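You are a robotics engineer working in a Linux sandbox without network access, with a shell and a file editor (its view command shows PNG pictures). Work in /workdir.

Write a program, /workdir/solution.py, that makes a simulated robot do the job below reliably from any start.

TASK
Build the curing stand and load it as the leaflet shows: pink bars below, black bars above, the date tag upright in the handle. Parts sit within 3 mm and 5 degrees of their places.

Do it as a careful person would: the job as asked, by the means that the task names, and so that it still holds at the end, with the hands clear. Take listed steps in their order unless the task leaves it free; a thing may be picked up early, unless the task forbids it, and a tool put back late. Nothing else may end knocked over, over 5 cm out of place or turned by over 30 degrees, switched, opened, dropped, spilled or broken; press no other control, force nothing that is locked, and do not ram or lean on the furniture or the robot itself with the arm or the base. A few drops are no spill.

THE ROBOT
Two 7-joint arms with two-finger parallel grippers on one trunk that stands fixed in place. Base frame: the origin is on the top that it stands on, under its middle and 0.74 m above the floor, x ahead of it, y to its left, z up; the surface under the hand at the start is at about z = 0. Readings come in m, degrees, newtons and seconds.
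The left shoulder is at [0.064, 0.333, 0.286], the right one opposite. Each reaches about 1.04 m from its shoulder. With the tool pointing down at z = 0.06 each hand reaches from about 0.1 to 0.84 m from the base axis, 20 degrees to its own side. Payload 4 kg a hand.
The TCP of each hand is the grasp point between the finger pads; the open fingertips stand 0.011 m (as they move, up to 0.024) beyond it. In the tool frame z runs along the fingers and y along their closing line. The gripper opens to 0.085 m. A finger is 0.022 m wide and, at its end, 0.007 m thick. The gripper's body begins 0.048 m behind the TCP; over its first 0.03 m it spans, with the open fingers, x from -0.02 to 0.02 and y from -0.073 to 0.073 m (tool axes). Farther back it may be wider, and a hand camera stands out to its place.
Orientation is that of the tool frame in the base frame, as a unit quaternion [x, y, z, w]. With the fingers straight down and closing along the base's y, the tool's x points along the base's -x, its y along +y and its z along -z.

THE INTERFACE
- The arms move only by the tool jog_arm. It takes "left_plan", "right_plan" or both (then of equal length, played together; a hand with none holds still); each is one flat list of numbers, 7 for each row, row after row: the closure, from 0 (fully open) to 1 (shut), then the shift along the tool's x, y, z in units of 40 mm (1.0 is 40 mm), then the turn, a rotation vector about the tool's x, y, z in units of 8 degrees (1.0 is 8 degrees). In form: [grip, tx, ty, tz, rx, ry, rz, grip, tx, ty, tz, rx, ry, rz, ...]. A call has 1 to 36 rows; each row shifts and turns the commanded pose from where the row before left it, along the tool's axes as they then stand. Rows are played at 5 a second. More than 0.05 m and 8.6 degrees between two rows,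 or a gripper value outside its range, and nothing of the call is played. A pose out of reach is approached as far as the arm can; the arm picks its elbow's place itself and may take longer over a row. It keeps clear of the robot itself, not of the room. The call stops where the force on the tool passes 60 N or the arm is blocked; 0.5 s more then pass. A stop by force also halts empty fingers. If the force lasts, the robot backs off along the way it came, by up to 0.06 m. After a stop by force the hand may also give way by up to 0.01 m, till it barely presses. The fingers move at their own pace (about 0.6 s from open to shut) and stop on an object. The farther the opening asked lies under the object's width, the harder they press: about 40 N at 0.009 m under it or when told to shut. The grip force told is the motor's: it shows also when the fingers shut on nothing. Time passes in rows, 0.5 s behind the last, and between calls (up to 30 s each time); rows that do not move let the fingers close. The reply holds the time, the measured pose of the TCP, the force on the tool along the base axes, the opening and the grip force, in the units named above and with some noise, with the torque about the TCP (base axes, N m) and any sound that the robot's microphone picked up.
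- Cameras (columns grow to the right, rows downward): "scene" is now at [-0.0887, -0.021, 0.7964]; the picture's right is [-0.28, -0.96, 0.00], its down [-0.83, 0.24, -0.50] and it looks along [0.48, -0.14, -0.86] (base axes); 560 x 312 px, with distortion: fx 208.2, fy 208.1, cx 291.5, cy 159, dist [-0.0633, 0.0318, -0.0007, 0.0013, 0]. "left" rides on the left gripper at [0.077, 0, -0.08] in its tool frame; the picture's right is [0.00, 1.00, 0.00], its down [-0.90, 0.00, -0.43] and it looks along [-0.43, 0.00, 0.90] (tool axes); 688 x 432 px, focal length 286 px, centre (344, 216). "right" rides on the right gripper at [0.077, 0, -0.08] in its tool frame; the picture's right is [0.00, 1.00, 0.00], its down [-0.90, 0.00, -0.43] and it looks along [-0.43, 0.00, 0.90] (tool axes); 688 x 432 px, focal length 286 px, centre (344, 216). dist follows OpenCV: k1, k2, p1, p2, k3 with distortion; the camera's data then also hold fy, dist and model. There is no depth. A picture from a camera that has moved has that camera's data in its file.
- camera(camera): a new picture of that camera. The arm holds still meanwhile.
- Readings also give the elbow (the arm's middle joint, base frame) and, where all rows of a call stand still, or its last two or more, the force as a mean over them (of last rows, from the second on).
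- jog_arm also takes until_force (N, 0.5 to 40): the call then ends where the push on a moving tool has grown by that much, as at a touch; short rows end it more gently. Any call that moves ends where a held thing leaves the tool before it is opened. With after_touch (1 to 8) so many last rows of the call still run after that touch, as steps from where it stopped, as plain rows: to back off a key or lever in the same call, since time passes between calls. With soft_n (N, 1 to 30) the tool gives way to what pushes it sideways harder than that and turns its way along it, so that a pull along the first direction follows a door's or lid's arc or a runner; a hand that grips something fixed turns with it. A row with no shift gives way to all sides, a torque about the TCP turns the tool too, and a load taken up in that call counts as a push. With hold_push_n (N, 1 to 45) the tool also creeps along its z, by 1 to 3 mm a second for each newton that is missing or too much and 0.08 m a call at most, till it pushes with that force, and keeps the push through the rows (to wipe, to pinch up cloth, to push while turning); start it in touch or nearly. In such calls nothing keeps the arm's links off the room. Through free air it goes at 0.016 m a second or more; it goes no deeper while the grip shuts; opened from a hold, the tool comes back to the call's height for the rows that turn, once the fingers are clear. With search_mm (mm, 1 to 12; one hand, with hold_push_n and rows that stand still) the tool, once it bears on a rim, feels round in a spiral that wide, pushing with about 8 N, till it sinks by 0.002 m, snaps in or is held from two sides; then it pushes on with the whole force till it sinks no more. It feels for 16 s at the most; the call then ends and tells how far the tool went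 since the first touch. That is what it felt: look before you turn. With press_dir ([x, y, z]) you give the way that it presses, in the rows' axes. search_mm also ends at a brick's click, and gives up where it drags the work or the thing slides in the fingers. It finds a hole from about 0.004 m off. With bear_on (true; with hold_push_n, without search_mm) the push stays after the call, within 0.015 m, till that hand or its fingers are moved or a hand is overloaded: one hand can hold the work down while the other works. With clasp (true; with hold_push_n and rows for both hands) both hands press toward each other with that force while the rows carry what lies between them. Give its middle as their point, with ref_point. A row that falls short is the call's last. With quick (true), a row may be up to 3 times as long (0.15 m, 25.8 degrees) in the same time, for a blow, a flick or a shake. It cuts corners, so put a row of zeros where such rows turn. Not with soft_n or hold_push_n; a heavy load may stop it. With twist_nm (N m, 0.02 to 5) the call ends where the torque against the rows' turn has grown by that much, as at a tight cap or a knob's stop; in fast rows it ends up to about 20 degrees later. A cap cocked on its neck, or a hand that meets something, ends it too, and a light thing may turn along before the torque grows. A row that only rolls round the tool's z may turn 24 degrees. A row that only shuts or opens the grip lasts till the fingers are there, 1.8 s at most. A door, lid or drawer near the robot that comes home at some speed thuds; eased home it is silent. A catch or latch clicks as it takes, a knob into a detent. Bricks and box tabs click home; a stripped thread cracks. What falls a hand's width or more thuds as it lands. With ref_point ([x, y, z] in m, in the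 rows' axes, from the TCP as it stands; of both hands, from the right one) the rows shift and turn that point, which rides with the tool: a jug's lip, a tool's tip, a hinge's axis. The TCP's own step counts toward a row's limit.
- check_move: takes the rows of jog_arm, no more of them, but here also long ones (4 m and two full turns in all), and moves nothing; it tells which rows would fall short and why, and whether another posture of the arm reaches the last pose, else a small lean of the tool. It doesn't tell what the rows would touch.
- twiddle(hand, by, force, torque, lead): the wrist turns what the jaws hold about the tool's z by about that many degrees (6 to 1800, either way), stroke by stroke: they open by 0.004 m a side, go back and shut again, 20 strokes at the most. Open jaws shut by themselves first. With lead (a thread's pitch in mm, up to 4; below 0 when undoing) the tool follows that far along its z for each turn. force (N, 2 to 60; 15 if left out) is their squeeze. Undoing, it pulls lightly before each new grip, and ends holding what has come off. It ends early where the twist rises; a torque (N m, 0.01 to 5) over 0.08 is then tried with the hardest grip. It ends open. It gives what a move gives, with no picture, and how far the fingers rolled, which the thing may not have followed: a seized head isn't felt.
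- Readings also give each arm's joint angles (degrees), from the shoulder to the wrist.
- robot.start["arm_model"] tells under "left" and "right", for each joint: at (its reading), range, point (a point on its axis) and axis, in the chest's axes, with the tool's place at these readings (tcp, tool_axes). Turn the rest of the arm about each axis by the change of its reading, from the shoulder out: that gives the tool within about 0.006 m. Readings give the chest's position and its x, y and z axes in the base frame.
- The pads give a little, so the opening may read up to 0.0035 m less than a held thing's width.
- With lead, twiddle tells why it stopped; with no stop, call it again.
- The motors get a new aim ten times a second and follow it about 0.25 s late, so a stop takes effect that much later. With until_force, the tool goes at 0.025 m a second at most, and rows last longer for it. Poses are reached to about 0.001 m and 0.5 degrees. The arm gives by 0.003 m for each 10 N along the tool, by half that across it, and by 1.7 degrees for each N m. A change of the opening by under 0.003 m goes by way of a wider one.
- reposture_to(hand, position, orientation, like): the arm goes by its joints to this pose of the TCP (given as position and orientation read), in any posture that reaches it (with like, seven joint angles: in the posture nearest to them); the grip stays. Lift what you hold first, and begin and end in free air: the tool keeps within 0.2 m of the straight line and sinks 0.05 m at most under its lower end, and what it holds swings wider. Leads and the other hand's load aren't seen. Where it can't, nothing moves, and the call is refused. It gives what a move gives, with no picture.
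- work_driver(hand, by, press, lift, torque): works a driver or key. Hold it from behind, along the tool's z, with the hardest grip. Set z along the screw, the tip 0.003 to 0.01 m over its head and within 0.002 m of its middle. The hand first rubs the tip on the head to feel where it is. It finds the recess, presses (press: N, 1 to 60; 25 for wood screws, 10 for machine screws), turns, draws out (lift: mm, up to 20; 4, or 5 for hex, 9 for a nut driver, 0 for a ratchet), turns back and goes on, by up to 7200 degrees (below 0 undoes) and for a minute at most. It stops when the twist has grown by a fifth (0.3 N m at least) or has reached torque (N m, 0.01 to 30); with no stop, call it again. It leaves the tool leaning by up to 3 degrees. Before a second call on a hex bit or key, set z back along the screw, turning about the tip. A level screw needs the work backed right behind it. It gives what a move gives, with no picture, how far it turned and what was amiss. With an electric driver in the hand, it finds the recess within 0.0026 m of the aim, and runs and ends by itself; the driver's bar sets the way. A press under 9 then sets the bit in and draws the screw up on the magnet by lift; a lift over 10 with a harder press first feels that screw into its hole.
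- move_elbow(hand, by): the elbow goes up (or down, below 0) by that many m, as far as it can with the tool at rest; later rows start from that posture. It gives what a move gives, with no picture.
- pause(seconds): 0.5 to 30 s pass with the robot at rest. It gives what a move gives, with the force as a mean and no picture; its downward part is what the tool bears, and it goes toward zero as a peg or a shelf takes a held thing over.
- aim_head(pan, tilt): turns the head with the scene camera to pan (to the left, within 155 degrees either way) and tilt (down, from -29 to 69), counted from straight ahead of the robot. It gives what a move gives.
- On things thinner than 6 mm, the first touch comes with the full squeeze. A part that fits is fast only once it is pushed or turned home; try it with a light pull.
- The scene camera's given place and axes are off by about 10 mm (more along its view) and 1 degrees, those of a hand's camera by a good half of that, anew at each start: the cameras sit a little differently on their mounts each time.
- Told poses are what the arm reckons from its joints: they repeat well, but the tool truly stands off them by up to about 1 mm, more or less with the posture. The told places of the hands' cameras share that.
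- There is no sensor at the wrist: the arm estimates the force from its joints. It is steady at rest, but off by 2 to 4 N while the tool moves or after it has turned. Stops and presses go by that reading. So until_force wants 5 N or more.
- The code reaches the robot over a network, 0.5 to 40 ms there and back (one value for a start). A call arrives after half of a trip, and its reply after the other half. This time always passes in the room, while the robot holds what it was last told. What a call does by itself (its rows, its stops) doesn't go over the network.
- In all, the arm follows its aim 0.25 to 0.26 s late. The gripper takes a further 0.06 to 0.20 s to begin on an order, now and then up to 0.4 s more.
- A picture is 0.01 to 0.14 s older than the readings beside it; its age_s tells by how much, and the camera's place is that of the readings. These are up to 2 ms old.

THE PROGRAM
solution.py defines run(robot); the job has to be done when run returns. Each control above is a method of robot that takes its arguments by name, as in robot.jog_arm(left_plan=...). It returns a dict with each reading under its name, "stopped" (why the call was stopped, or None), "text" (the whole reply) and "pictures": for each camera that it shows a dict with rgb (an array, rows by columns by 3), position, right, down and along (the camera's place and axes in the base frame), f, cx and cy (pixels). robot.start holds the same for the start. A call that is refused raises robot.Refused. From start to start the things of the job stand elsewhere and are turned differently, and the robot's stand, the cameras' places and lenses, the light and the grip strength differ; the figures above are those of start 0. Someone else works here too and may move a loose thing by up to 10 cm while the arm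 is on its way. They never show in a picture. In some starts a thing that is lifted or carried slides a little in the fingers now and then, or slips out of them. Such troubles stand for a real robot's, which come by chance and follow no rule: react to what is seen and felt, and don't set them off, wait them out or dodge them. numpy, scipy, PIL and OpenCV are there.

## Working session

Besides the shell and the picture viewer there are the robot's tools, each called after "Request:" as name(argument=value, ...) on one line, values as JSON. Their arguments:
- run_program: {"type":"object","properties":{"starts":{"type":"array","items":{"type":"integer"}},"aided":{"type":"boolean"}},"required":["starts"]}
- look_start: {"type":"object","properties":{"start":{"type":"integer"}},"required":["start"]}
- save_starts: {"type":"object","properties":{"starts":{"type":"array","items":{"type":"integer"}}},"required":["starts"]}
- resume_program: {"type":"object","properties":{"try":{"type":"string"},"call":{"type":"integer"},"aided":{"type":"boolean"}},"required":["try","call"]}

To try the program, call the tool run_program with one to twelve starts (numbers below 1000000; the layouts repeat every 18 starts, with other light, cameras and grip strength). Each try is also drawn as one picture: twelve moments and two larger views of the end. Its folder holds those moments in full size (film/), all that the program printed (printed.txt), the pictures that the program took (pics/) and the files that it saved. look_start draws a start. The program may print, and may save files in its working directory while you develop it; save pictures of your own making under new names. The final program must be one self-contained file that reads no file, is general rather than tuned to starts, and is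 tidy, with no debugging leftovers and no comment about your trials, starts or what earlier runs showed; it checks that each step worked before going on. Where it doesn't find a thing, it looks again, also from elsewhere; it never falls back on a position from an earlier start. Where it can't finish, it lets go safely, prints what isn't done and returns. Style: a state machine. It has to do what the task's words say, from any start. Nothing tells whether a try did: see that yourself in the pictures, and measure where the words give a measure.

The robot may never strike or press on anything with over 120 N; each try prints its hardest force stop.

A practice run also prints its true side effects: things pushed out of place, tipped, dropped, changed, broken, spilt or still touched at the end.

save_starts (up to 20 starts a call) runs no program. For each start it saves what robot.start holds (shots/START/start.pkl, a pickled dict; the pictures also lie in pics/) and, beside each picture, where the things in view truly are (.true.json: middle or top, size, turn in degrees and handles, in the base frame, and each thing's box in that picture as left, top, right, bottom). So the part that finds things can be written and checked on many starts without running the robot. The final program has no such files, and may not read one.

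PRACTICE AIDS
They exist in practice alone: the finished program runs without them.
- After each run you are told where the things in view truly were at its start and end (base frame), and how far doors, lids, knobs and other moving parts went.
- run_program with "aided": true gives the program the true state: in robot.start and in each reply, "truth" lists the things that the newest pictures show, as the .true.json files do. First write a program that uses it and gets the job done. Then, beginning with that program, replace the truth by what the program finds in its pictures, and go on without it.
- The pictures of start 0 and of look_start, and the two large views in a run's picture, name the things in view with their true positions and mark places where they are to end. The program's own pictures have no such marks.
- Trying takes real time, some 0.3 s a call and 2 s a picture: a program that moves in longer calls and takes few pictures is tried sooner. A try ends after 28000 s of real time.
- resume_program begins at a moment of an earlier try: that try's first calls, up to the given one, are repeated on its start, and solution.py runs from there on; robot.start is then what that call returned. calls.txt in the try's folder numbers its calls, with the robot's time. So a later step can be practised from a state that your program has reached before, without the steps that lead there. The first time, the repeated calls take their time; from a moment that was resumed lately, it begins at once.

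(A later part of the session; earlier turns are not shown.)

Request:
run_program(starts=[2,3,7,8,10,11,15,16])

```text
start 2: the program ran to its end; ended at 82 s after 40 calls; force stops 0; side effects: none; picture: runs/007_start2/film.png
truly, at the start (base frame, m): upper deck middle [0.237, 0.059, 0.035], turned -79.0 degrees; post middle [0.322, 0.285, 0.077], turned -90.0 degrees; post middle [0.322, 0.35, 0.077], turned -90.0 degrees; post middle [0.322, -0.145, 0.077], turned -90.0 degrees; post middle [0.322, -0.21, 0.077], turned -90.0 degrees; rose soap middle [0.623, 0.438, 0.042], turned -142.0 degrees; rose soap middle [0.358, -0.367, 0.049], turned -114.0 degrees; rose soap middle [0.345, 0.551, 0.014], turned -171.0 degrees; rose soap middle [0.445, -0.125, 0.051], turned 29.0 degrees; charcoal soap middle [0.164, -0.281, 0.042], turned -134.0 degrees; charcoal soap middle [0.469, 0.415, 0.051], turned 20.0 degrees; charcoal soap middle [0.375, -0.431, 0.042], turned -180.0 degrees; charcoal soap middle [0.233, 0.35, 0.051], turned 14.0 degrees; date tag middle [0.25, -0.177, 0.036], turned -90.0 degrees; leaflet middle [0.632, 0.07, 0.133], turned -90.0 degrees; lower deck middle [0.442, 0.07, 0.021], turned -90.0 degrees
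truly, at the end (base frame, m): upper deck middle [0.237, 0.059, 0.035], turned -79.0 degrees; post middle [0.322, 0.285, 0.077], turned -90.0 degrees; post middle [0.322, 0.35, 0.077], turned -90.0 degrees; post middle [0.322, -0.145, 0.077], turned -90.0 degrees; post middle [0.322, -0.21, 0.077], turned -90.0 degrees; rose soap middle [0.623, 0.438, 0.042], turned -142.0 degrees; rose soap middle [0.358, -0.367, 0.049], turned -114.0 degrees; rose soap middle [0.345, 0.551, 0.014], turned -171.0 degrees; rose soap middle [0.445, -0.125, 0.051], turned 29.0 degrees; charcoal soap middle [0.164, -0.281, 0.042], turned -134.0 degrees; charcoal soap middle [0.469, 0.415, 0.051], turned 20.0 degrees; charcoal soap middle [0.375, -0.431, 0.042], turned -180.0 degrees; charcoal soap middle [0.233, 0.35, 0.051], turned 14.0 degrees; date tag middle [0.25, -0.177, 0.036], turned -90.0 degrees
1.2263378 [0.425 0.075 0.   ] 0.0

start 3: the program ran to its end; ended at 84 s after 40 calls; force stops 0; side effects: none; picture: runs/007_start3/film.png
truly, at the start (base frame, m): upper deck middle [0.209, 0.079, 0.035], turned -138.0 degrees; post middle [0.322, 0.285, 0.077], turned -90.0 degrees; post middle [0.322, 0.35, 0.077], turned -90.0 degrees; post middle [0.322, -0.145, 0.077], turned -90.0 degrees; post middle [0.322, -0.21, 0.077], turned -90.0 degrees; rose soap middle [0.367, 0.295, 0.051], turned -95.0 degrees; rose soap middle [0.231, -0.269, 0.051], turned 13.0 degrees; rose soap middle [0.413, 0.432, 0.051], turned -42.0 degrees; rose soap middle [0.408, -0.179, 0.051], turned 58.0 degrees; charcoal soap middle [0.586, -0.193, 0.014], turned -78.0 degrees; charcoal soap middle [0.24, 0.38, 0.051], turned 178.0 degrees; charcoal soap middle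 [0.332, -0.32, 0.051], turned 1.0 degrees; charcoal soap middle [0.332, 0.478, 0.051], turned 101.0 degrees; date tag middle [0.25, -0.177, 0.036], turned -90.0 degrees; lower deck middle [0.442, 0.07, 0.021], turned -90.0 degrees; curing stand board middle [0.367, 0.07, 0.014], turned -90.0 degrees
truly, at the end (base frame, m): upper deck middle [0.209, 0.079, 0.035], turned -138.0 degrees; post middle [0.322, 0.285, 0.077], turned -90.0 degrees; post middle [0.322, 0.35, 0.077], turned -90.0 degrees; post middle [0.322, -0.145, 0.077], turned -90.0 degrees; post middle [0.322, -0.21, 0.077], turned -90.0 degrees; rose soap middle [0.367, 0.295, 0.051], turned -95.0 degrees; rose soap middle [0.231, -0.269, 0.051], turned 13.0 degrees; rose soap middle [0.413, 0.432, 0.051], turned -42.0 degrees; rose soap middle [0.408, -0.179, 0.051], turned 58.0 degrees; charcoal soap middle [0.586, -0.193, 0.014], turned -78.0 degrees; charcoal soap middle [0.24, 0.38, 0.051], turned 178.0 degrees; charcoal soap middle [0.332, -0.32, 0.051], turned 1.0 degrees; charcoal soap middle [0.332, 0.478, 0.051], turned 101.0 degrees; date tag middle [0.25, -0.177, 0.036], turned -90.0 degrees
1.1328831 [0.435 0.09  0.   ] 0.0

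start 7: the program ran to its end; ended at 84 s after 40 calls; force stops 0; side effects: none; picture: runs/007_start7/film.png
truly, at the start (base frame, m): upper deck middle [0.24, 0.046, 0.035], turned -90.0 degrees; post middle [0.322, 0.235, 0.077], turned -90.0 degrees; post middle [0.322, 0.3, 0.077], turned -90.0 degrees; post middle [0.322, -0.195, 0.077], turned -90.0 degrees; post middle [0.322, -0.26, 0.077], turned -90.0 degrees; rose soap middle [0.538, 0.523, 0.042], turned 67.0 degrees; rose soap middle [0.318, -0.339, 0.051], turned 95.0 degrees; rose soap middle [0.238, 0.225, 0.051], turned 179.0 degrees; rose soap middle [0.481, -0.266, 0.051], turned 107.0 degrees; charcoal soap middle [0.159, -0.258, 0.014], turned -77.0 degrees; charcoal soap middle [0.261, 0.348, 0.051], turned -34.0 degrees; charcoal soap middle [0.462, -0.392, 0.051], turned -46.0 degrees; charcoal soap middle [0.446, 0.251, 0.051], turned -21.0 degrees; date tag middle [0.25, -0.227, 0.036], turned -90.0 degrees; lower deck middle [0.442, 0.02, 0.021], turned -90.0 degrees; leaflet middle [0.632, 0.02, 0.133], turned -90.0 degrees
truly, at the end (base frame, m): upper deck middle [0.24, 0.046, 0.035], turned -90.0 degrees; post middle [0.322, 0.235, 0.077], turned -90.0 degrees; post middle [0.322, 0.3, 0.077], turned -90.0 degrees; post middle [0.322, -0.195, 0.077], turned -90.0 degrees; post middle [0.322, -0.26, 0.077], turned -90.0 degrees; rose soap middle [0.538, 0.523, 0.042], turned 67.0 degrees; rose soap middle [0.318, -0.339, 0.051], turned 95.0 degrees; rose soap middle [0.238, 0.225, 0.051], turned 179.0 degrees; rose soap middle [0.481, -0.266, 0.051], turned 107.0 degrees; charcoal soap middle [0.159, -0.258, 0.014], turned -77.0 degrees; charcoal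 soap middle [0.261, 0.348, 0.051], turned -34.0 degrees; charcoal soap middle [0.462, -0.392, 0.051], turned -46.0 degrees; charcoal soap middle [0.446, 0.251, 0.051], turned -21.0 degrees; date tag middle [0.25, -0.227, 0.036], turned -90.0 degrees
1.109621 [0.445 0.005 0.   ] 0.0

start 8: the program ran to its end; ended at 84 s after 40 calls; force stops 0; side effects: none; picture: runs/007_start8/film.png
truly, at the start (base frame, m): upper deck middle [0.202, -0.037, 0.034], turned 65.0 degrees; post middle [0.322, 0.185, 0.077], turned -90.0 degrees; post middle [0.322, 0.25, 0.077], turned -90.0 degrees; post middle [0.322, -0.245, 0.077], turned -90.0 degrees; post middle [0.322, -0.31, 0.077], turned -90.0 degrees; rose soap middle [0.303, 0.359, 0.051], turned -88.0 degrees; rose soap middle [0.285, -0.25, 0.051], turned -92.0 degrees; rose soap middle [0.483, 0.28, 0.051], turned -177.0 degrees; rose soap middle [0.32, -0.412, 0.051], turned -161.0 degrees; charcoal soap middle [0.509, -0.377, 0.051], turned 44.0 degrees; charcoal soap middle [0.241, 0.165, 0.051], turned 164.0 degrees; charcoal soap middle [0.396, -0.293, 0.051], turned 10.0 degrees; charcoal soap middle [0.391, 0.358, 0.051], turned 126.0 degrees; date tag middle [0.25, -0.277, 0.036], turned -90.0 degrees; leaflet middle [0.632, -0.03, 0.133], turned -90.0 degrees; lower deck middle [0.442, -0.03, 0.021], turned -90.0 degrees
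truly, at the end (base frame, m): upper deck middle [0.202, -0.037, 0.034], turned 65.0 degrees; post middle [0.322, 0.185, 0.077], turned -90.0 degrees; post middle [0.322, 0.25, 0.077], turned -90.0 degrees; post middle [0.322, -0.245, 0.077], turned -90.0 degrees; post middle [0.322, -0.31, 0.077], turned -90.0 degrees; rose soap middle [0.303, 0.359, 0.051], turned -88.0 degrees; rose soap middle [0.285, -0.25, 0.051], turned -92.0 degrees; rose soap middle [0.483, 0.28, 0.051], turned -177.0 degrees; rose soap middle [0.32, -0.412, 0.051], turned -161.0 degrees; charcoal soap middle [0.509, -0.377, 0.051], turned 44.0 degrees; charcoal soap middle [0.241, 0.165, 0.051], turned 164.0 degrees; charcoal soap middle [0.396, -0.293, 0.051], turned 10.0 degrees; charcoal soap middle [0.391, 0.358, 0.051], turned 126.0 degrees; date tag middle [0.25, -0.277, 0.036], turned -90.0 degrees
1.1136894 [ 0.445 -0.015  0.   ] 2.0000000000000027

start 10: the program ran to its end; ended at 84 s after 40 calls; force stops 0; side effects: none; picture: runs/007_start10/film.png
truly, at the start (base frame, m): upper deck middle [0.13, 0.059, 0.032], turned 87.0 degrees; post middle [0.272, 0.235, 0.077], turned -90.0 degrees; post middle [0.272, 0.3, 0.077], turned -90.0 degrees; post middle [0.272, -0.195, 0.077], turned -90.0 degrees; post middle [0.272, -0.26, 0.077], turned -90.0 degrees; rose soap middle [0.529, 0.427, 0.042], turned 118.0 degrees; rose soap middle [0.255, -0.09, 0.051], turned -34.0 degrees; rose soap middle [0.444, 0.304, 0.051], turned -115.0 degrees; rose soap middle [0.401, -0.374, 0.051], turned 117.0 degrees; charcoal soap middle [0.524, -0.286, 0.014], turned -135.0 degrees; charcoal soap middle [0.281, 0.074, 0.051], turned -99.0 degrees; charcoal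 soap middle [0.018, -0.158, 0.042], turned 25.0 degrees; charcoal soap middle [0.27, 0.413, 0.051], turned -52.0 degrees; date tag middle [0.199, -0.227, 0.036], turned -90.0 degrees; leaflet middle [0.582, 0.02, 0.133], turned -90.0 degrees; lower deck middle [0.392, 0.02, 0.021], turned -90.0 degrees
truly, at the end (base frame, m): upper deck middle [0.13, 0.059, 0.032], turned 87.0 degrees; post middle [0.272, 0.235, 0.077], turned -90.0 degrees; post middle [0.272, 0.3, 0.077], turned -90.0 degrees; post middle [0.272, -0.195, 0.077], turned -90.0 degrees; post middle [0.272, -0.26, 0.077], turned -90.0 degrees; rose soap middle [0.529, 0.427, 0.042], turned 118.0 degrees; rose soap middle [0.255, -0.09, 0.051], turned -34.0 degrees; rose soap middle [0.444, 0.304, 0.051], turned -115.0 degrees; rose soap middle [0.401, -0.374, 0.051], turned 117.0 degrees; charcoal soap middle [0.524, -0.286, 0.014], turned -135.0 degrees; charcoal soap middle [0.281, 0.074, 0.051], turned -99.0 degrees; charcoal soap middle [0.018, -0.158, 0.042], turned 25.0 degrees; charcoal soap middle [0.27, 0.413, 0.051], turned -52.0 degrees; date tag middle [0.199, -0.227, 0.036], turned -90.0 degrees
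1.3935328 [0.37 0.01 0.  ] 0.0

start 11: the program ran to its end; ended at 83 s after 41 calls; force stops 0; side effects: none; picture: runs/007_start11/film.png
truly, at the start (base frame, m): upper deck middle [0.211, 0.07, 0.035], turned 68.0 degrees; post middle [0.322, 0.285, 0.077], turned -90.0 degrees; post middle [0.322, 0.35, 0.077], turned -90.0 degrees; post middle [0.322, -0.145, 0.077], turned -90.0 degrees; post middle [0.322, -0.21, 0.077], turned -90.0 degrees; rose soap middle [0.285, 0.311, 0.051], turned 90.0 degrees; rose soap middle [0.292, -0.33, 0.051], turned 175.0 degrees; rose soap middle [0.504, 0.328, 0.051], turned 87.0 degrees; rose soap middle [0.266, -0.259, 0.051], turned 77.0 degrees; charcoal soap middle [0.445, -0.405, 0.019], turned 43.0 degrees; charcoal soap middle [0.291, 0.425, 0.051], turned -148.0 degrees; charcoal soap middle [0.581, -0.252, 0.014], turned 88.0 degrees; charcoal soap middle [0.23, 0.34, 0.051], turned -79.0 degrees; date tag middle [0.25, -0.177, 0.036], turned -90.0 degrees; lower deck middle [0.442, 0.07, 0.021], turned -90.0 degrees; curing stand board middle [0.367, 0.07, 0.014], turned -90.0 degrees
truly, at the end (base frame, m): upper deck middle [0.211, 0.07, 0.035], turned 68.0 degrees; post middle [0.322, 0.285, 0.077], turned -90.0 degrees; post middle [0.322, 0.35, 0.077], turned -90.0 degrees; post middle [0.322, -0.145, 0.077], turned -90.0 degrees; post middle [0.322, -0.21, 0.077], turned -90.0 degrees; rose soap middle [0.285, 0.311, 0.051], turned 90.0 degrees; rose soap middle [0.292, -0.33, 0.051], turned 175.0 degrees; rose soap middle [0.504, 0.328, 0.051], turned 87.0 degrees; rose soap middle [0.266, -0.259, 0.051], turned 77.0 degrees; charcoal soap middle [0.445, -0.405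, 0.019], turned 43.0 degrees; charcoal soap middle [0.291, 0.425, 0.051], turned -148.0 degrees; charcoal soap middle [0.581, -0.252, 0.014], turned 88.0 degrees; charcoal soap middle [0.23, 0.34, 0.051], turned -79.0 degrees; date tag middle [0.25, -0.177, 0.036], turned -90.0 degrees
1.0579863 [0.44  0.075 0.   ] 0.0

start 15: the program ran to its end; ended at 85 s after 40 calls; force stops 0; side effects: none; picture: runs/007_start15/film.png
truly, at the start (base frame, m): upper deck middle [0.236, 0.015, 0.035], turned 88.0 degrees; post middle [0.322, 0.285, 0.077], turned -90.0 degrees; post middle [0.322, 0.35, 0.077], turned -90.0 degrees; post middle [0.322, -0.145, 0.077], turned -90.0 degrees; post middle [0.322, -0.21, 0.077], turned -90.0 degrees; rose soap middle [0.559, 0.586, 0.042], turned 104.0 degrees; rose soap middle [0.539, -0.239, 0.042], turned 86.0 degrees; rose soap middle [0.476, 0.268, 0.051], turned 167.0 degrees; rose soap middle [0.105, -0.199, 0.042], turned 131.0 degrees; charcoal soap middle [0.427, -0.216, 0.051], turned 128.0 degrees; charcoal soap middle [0.227, 0.327, 0.051], turned -123.0 degrees; charcoal soap middle [0.361, -0.346, 0.051], turned 115.0 degrees; charcoal soap middle [0.358, 0.468, 0.051], turned -99.0 degrees; date tag middle [0.25, -0.177, 0.036], turned -90.0 degrees; leaflet middle [0.632, 0.07, 0.133], turned -90.0 degrees; lower deck middle [0.442, 0.07, 0.021], turned -90.0 degrees
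truly, at the end (base frame, m): upper deck middle [0.236, 0.015, 0.035], turned 88.0 degrees; post middle [0.322, 0.285, 0.077], turned -90.0 degrees; post middle [0.322, 0.35, 0.077], turned -90.0 degrees; post middle [0.322, -0.145, 0.077], turned -90.0 degrees; post middle [0.322, -0.21, 0.077], turned -90.0 degrees; rose soap middle [0.559, 0.586, 0.042], turned 104.0 degrees; rose soap middle [0.539, -0.239, 0.042], turned 86.0 degrees; rose soap middle [0.476, 0.268, 0.051], turned 167.0 degrees; rose soap middle [0.105, -0.199, 0.042], turned 131.0 degrees; charcoal soap middle [0.427, -0.216, 0.051], turned 128.0 degrees; charcoal soap middle [0.227, 0.327, 0.051], turned -123.0 degrees; charcoal soap middle [0.361, -0.346, 0.051], turned 115.0 degrees; charcoal soap middle [0.358, 0.468, 0.051], turned -99.0 degrees; date tag middle [0.25, -0.177, 0.036], turned -90.0 degrees
1.1369224 [0.44 0.08 0.  ] 0.0

start 16: the program ran to its end; ended at 84 s after 40 calls; force stops 0; side effects: none; picture: runs/007_start16/film.png
truly, at the start (base frame, m): upper deck middle [0.306, 0.003, 0.035], turned 88.0 degrees; post middle [0.322, 0.235, 0.077], turned -90.0 degrees; post middle [0.322, 0.3, 0.077], turned -90.0 degrees; post middle [0.322, -0.195, 0.077], turned -90.0 degrees; post middle [0.322, -0.26, 0.077], turned -90.0 degrees; rose soap middle [0.282, 0.37, 0.051], turned 1.0 degrees; rose soap middle [0.372, -0.468, 0.042], turned -132.0 degrees; rose soap middle [0.445, 0.326, 0.051], turned -132.0 degrees; rose soap middle [0.304, -0.322, 0.051], turned 27.0 degrees; charcoal soap middle [0.47, -0.29, 0.051], turned -155.0 degrees; charcoal soap middle [0.334, 0.527, 0.042], turned 113.0 degrees; charcoal soap middle [0.585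, -0.348, 0.014], turned -72.0 degrees; charcoal soap middle [0.58, 0.351, 0.014], turned 80.0 degrees; date tag middle [0.25, -0.227, 0.036], turned -90.0 degrees; leaflet middle [0.632, 0.02, 0.133], turned -90.0 degrees; lower deck middle [0.442, 0.02, 0.021], turned -90.0 degrees
truly, at the end (base frame, m): upper deck middle [0.306, 0.003, 0.035], turned 88.0 degrees; post middle [0.322, 0.235, 0.077], turned -90.0 degrees; post middle [0.322, 0.3, 0.077], turned -90.0 degrees; post middle [0.322, -0.195, 0.077], turned -90.0 degrees; post middle [0.322, -0.26, 0.077], turned -90.0 degrees; rose soap middle [0.282, 0.37, 0.051], turned 1.0 degrees; rose soap middle [0.372, -0.468, 0.042], turned -132.0 degrees; rose soap middle [0.445, 0.326, 0.051], turned -132.0 degrees; rose soap middle [0.304, -0.322, 0.051], turned 27.0 degrees; charcoal soap middle [0.47, -0.29, 0.051], turned -155.0 degrees; charcoal soap middle [0.334, 0.527, 0.042], turned 113.0 degrees; charcoal soap middle [0.585, -0.348, 0.014], turned -72.0 degrees; charcoal soap middle [0.58, 0.351, 0.014], turned 80.0 degrees; date tag middle [0.25, -0.227, 0.036], turned -90.0 degrees
1.230186 [0.42 0.03 0.  ] 0.0
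```

```bash
cd /workdir && ls -la . src dev runs && cat src/01_head.py src/02_hand.py
```

```text
.:
total 64
drwxr-xr-x  9 agent agent  4096 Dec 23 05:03 .
drwxr-xr-x 22 root  root   4096 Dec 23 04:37 ..
drwxr-xr-x  2 agent agent  4096 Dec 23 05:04 __pycache__
drwxr-xr-x  2 agent agent  4096 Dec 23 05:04 dev
drwxr-xr-x  2 agent agent  4096 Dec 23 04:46 pics
drwxr-xr-x 16 agent agent  4096 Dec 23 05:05 runs
drwxr-xr-x 20 agent agent  4096 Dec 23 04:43 shots
-rw-r--r--  1 agent agent 23894 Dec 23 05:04 solution.py
drwxr-xr-x  2 agent agent  4096 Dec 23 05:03 src
drwxr-xr-x  3 agent agent  4096 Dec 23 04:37 start0

dev:
total 60
drwxr-xr-x 2 agent agent 4096 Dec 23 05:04 .
drwxr-xr-x 9 agent agent 4096 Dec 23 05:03 ..
-rw-r--r-- 1 agent agent 2067 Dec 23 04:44 base.py
-rwxr-xr-x 1 agent agent  138 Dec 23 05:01 build.sh
-rw-r--r-- 1 agent agent 2034 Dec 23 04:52 cal0.py
-rw-r--r-- 1 agent agent  228 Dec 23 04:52 cal7_cam.pkl
-rw-r--r-- 1 agent agent  228 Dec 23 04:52 cal7_tool.pkl
-rw-r--r-- 1 agent agent  596 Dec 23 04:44 e1.py
-rw-r--r-- 1 agent agent 1732 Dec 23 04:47 e2.py
-rw-r--r-- 1 agent agent 2108 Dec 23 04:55 e3.py
-rw-r--r-- 1 agent agent 1626 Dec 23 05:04 e4.py
-rw-r--r-- 1 agent agent  599 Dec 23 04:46 mont.py
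-rw-r--r-- 1 agent agent 2089 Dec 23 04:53 rect0.py
-rw-r--r-- 1 agent agent  759 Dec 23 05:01 t_site.py
-rw-r--r-- 1 agent agent 2944 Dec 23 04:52 vis0.py

runs:
total 64
drwxr-xr-x 16 agent agent 4096 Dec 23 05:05 .
drwxr-xr-x  9 agent agent 4096 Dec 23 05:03 ..
drwxr-xr-x  3 agent agent 4096 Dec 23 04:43 002_start1
drwxr-xr-x  4 agent agent 4096 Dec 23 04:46 003_start0
drwxr-xr-x  4 agent agent 4096 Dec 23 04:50 004_start7
drwxr-xr-x  4 agent agent 4096 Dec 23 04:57 005_start7
drwxr-xr-x  4 agent agent 4096 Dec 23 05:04 006_start0
drwxr-xr-x  4 agent agent 4096 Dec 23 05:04 006_start12
drwxr-xr-x  4 agent agent 4096 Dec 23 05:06 007_start10
drwxr-xr-x  4 agent agent 4096 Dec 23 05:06 007_start11
drwxr-xr-x  4 agent agent 4096 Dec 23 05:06 007_start15
drwxr-xr-x  4 agent agent 4096 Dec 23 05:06 007_start16
drwxr-xr-x  4 agent agent 4096 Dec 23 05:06 007_start2
drwxr-xr-x  4 agent agent 4096 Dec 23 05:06 007_start3
drwxr-xr-x  4 agent agent 4096 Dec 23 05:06 007_start7
drwxr-xr-x  4 agent agent 4096 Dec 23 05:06 007_start8

src:
total 40
drwxr-xr-x 2 agent agent 4096 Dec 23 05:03 .
drwxr-xr-x 9 agent agent 4096 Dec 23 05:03 ..
-rw-r--r-- 1 agent agent 4460 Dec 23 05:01 01_head.py
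-rw-r--r-- 1 agent agent 2052 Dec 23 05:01 02_hand.py
-rw-r--r-- 1 agent agent 6404 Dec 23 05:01 03_view.py
-rw-r--r-- 1 agent agent 9352 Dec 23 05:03 06_arm.py
"""Build the soap curing stand and load it in the order of the leaflet.

Pink bars go into the lower deck, then the four posts, the upper deck, the black bars and
last the date tag.  Parts are found and measured by fitting their edges to the pictures.
Lengths are in metres, angles in radians, poses are 4 x 4 matrices in the base frame.
"""
from dataclasses import dataclass, field
from enum import Enum, auto
from functools import lru_cache
from itertools import product

import cv2
import numpy as np
from numpy.linalg import inv, norm
from scipy.spatial.transform import Rotation

DEG = np.pi / 180
UP = np.array([0.0, 0.0, 1.0])

# The kit.  A deck's frame lies in the middle of its top face, with x across and y along it.
DECK_HALF = (0.058, 0.150)
LOWER_TOP, LOWER_THICK, UPPER_THICK = 0.033, 0.024, 0.012
POCKET_HALF, POCKET_DEPTH = (0.039, 0.0152), 0.008
POCKETS = (-0.095, -0.045, 0.045, 0.095)
HOLE_RADIUS = 0.005
HOLES = tuple(product((0.043, -0.043), (0.135, -0.135)))
HANDLE_HALF, HANDLE_TOP = (0.030, 0.007), 0.040
SLOT_HALF, SLOT_DEPTH = (0.0262, 0.0028), 0.016
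BAR_HALF = np.array([0.0375, 0.014, 0.0415])
WAVE_LENGTH, WAVE_HEIGHT = 0.025, 0.0047
POST_RADIUS, POST_BODY, PEG_RADIUS, PEG_LENGTH = 0.009, 0.100, 0.0045, 0.016
TAG_HALF = np.array([0.025, 0.002, 0.0225])

# The board and what is around it, in the site frame: on the table, under the lower deck.
BOARD_MIDDLE, BOARD_HALF, BOARD_TOP = (-0.075, 0.0), (0.150, 0.425), 0.009
POST_RACKS, POST_RACK_HALF, RACK_TOP = ((-0.120, 0.2475), (-0.120, -0.2475)), (0.020, 0.055), 0.027
POST_PITCH = 0.065
TAG_RACK, TAG_RACK_HALF, TAG_RACK_FLOOR = (-0.192, -0.247), (0.012, 0.031), 0.013
TABLE_X, TABLE_Y = (-0.48, 0.29), (-0.60, 0.60)
LEAFLET_X, LEAFLET_HALF_WIDTH, LEAFLET_TOP = (0.092, 0.225), 0.21, 0.265


class Setback(Exception):
    """A step did not work out; the state machine looks again and retries."""


# ------------------------------------------------------------------------------- geometry

def make_pose(axes=np.eye(3), origin=(0, 0, 0)):
    pose = np.eye(4)
    pose[:3, :3], pose[:3, 3] = axes, origin
    return pose


def shift(x=0.0, y=0.0, z=0.0):
    return make_pose(origin=(x, y, z))


def turn(x=0.0, y=0.0, z=0.0):
    """The pose that turns by a rotation vector."""
    return make_pose(cv2.Rodrigues(np.array([x, y, z], float))[0])


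def nudge(pose, step, axes=np.eye(3)):
    """Shift and turn a pose about its own origin; the six numbers count along `axes`."""
    return make_pose(turn(*(axes @ step[3:]))[:3, :3] @ pose[:3, :3], pose[:3, 3] + axes @ step[:3])


def step_between(start, end):
    """The shift and rotation vector, along the base axes, that lead from one pose to another."""
    rotation = Rotation.from_matrix(end[:3, :3] @ start[:3, :3].T).as_rotvec()
    return np.r_[end[:3, 3] - start[:3, 3], rotation]


def gap(first, second):
    """Distance and angle between two poses."""
    step = step_between(first, second)
    return norm(step[:3]), norm(step[3:])


def place(pose, points):
    """Points carried by a pose, or by each of a stack of poses."""
    return points @ np.swapaxes(pose[..., :3, :3], -1, -2) + pose[..., None, :3, 3]


def unit(vectors):
    return vectors / np.maximum(norm(vectors, axis=-1, keepdims=True), 1e-12)


def wrap(angle):
    return (angle + np.pi) % (2 * np.pi) - np.pi


def heading(pose):
    """The direction of a pose's x axis, seen from above."""
    return np.arctan2(pose[1, 0], pose[0, 0])


def grid(*axes):
    return np.stack(np.meshgrid(*axes, indexing="ij"), -1).reshape(-1, len(axes))


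def span(low, high, step):
    return np.linspace(low, high, int(np.ceil((high - low) / step - 1e-9)) + 1)


def box(low, high):
    """The eight corners of a box."""
    return grid(*zip(low, high))


def slab(middle, half, bottom, top):
    return box((middle[0] - half[0], middle[1] - half[1], bottom),
               (middle[0] + half[0], middle[1] + half[1], top))


def skin(corners, step):
    """Points all over the faces of a solid with eight corners, ordered as `box` gives them."""
    cube = corners.reshape(2, 2, 2, 3)
    counts = [int(np.ceil(norm(np.diff(cube, axis=k), axis=-1).max() / step)) + 1 for k in range(3)]
    shares = grid(*[np.linspace(0, 1, count) for count in counts])
    shares = shares[((shares == 0) | (shares == 1)).any(1)]
    weights = np.stack([1 - shares, shares], -1)
    return np.einsum("ni,nj,nk,ijkd->nd", weights[:, 0], weights[:, 1], weights[:, 2], cube)


# ------------------------------------------------------------------------------- the hand

FULL_OPENING = 0.085
TOOL_DOWN = turn(x=np.pi)
CAMERA_TILT = 25.5 * DEG
CAMERA_MOUNT = shift(0.077, 0, -0.08) @ turn(y=-CAMERA_TILT) @ turn(z=np.pi / 2)


def tip_reach(opening):
    """How far the fingertips stand beyond the TCP; they swing forward as they close."""
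    return np.sqrt(0.0575 ** 2 - (opening / 2 - 0.0057) ** 2) - 0.033


def finger_solids(opening):
    """Pads, knuckles and links of both fingers in the tool frame, eight corners each."""
    tip, inner = tip_reach(opening), opening / 2
    sections = (
        (0.011, (inner, inner + 0.0075, tip), (inner, inner + 0.0075, tip - 0.006)),
        (0.011, (inner, inner + 0.012, tip - 0.006), (inner, inner + 0.0145, tip - 0.036)),
        (0.014, (inner, inner + 0.016, tip - 0.036), (inner, inner + 0.032, tip - 0.048)),
        (0.020, (inner, inner + 0.032, tip - 0.048), (0.008, 0.064 + 0.1 * opening, -0.078)),
    )
    return [np.array([(x, side * ends[k], ends[2]) for x in (-half, half) for k in (0, 1)
                      for ends in (near, far)])
            for side in (1, -1) for half, near, far in sections]


@lru_cache(maxsize=None)
def hand_points(opening):
    """Points on the fingers, the body, the camera and the wrist, in the tool frame."""
    points = [skin(solid, 0.006 if k % 4 < 3 else 0.011) for k, solid in enumerate(finger_solids(opening))]
    body = (((-0.022, -0.074, -0.096), (0.022, 0.074, -0.078)), ((-0.02, -0.03, -0.08), (0.02, 0.03, -0.06)),
            ((-0.062, -0.022, -0.112), (-0.028, 0.022, -0.060)), ((0.058, -0.02, -0.112), (0.102, 0.02, -0.066)),
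            ((0.030, -0.050, -0.170), (0.088, 0.050, -0.110)))
    points += [skin(box(*ends), 0.013) for ends in body]
    angle, depth = grid(span(0, 2 * np.pi, 0.3), span(0.078, 0.35, 0.015)).T
    radius = np.interp(depth, (0.13, 0.16, 0.25, 0.28), (0.043, 0.05, 0.05, 0.07))
    points.append(np.c_[radius * np.cos(angle), radius * np.sin(angle), -depth])
    return np.vstack(points)
```

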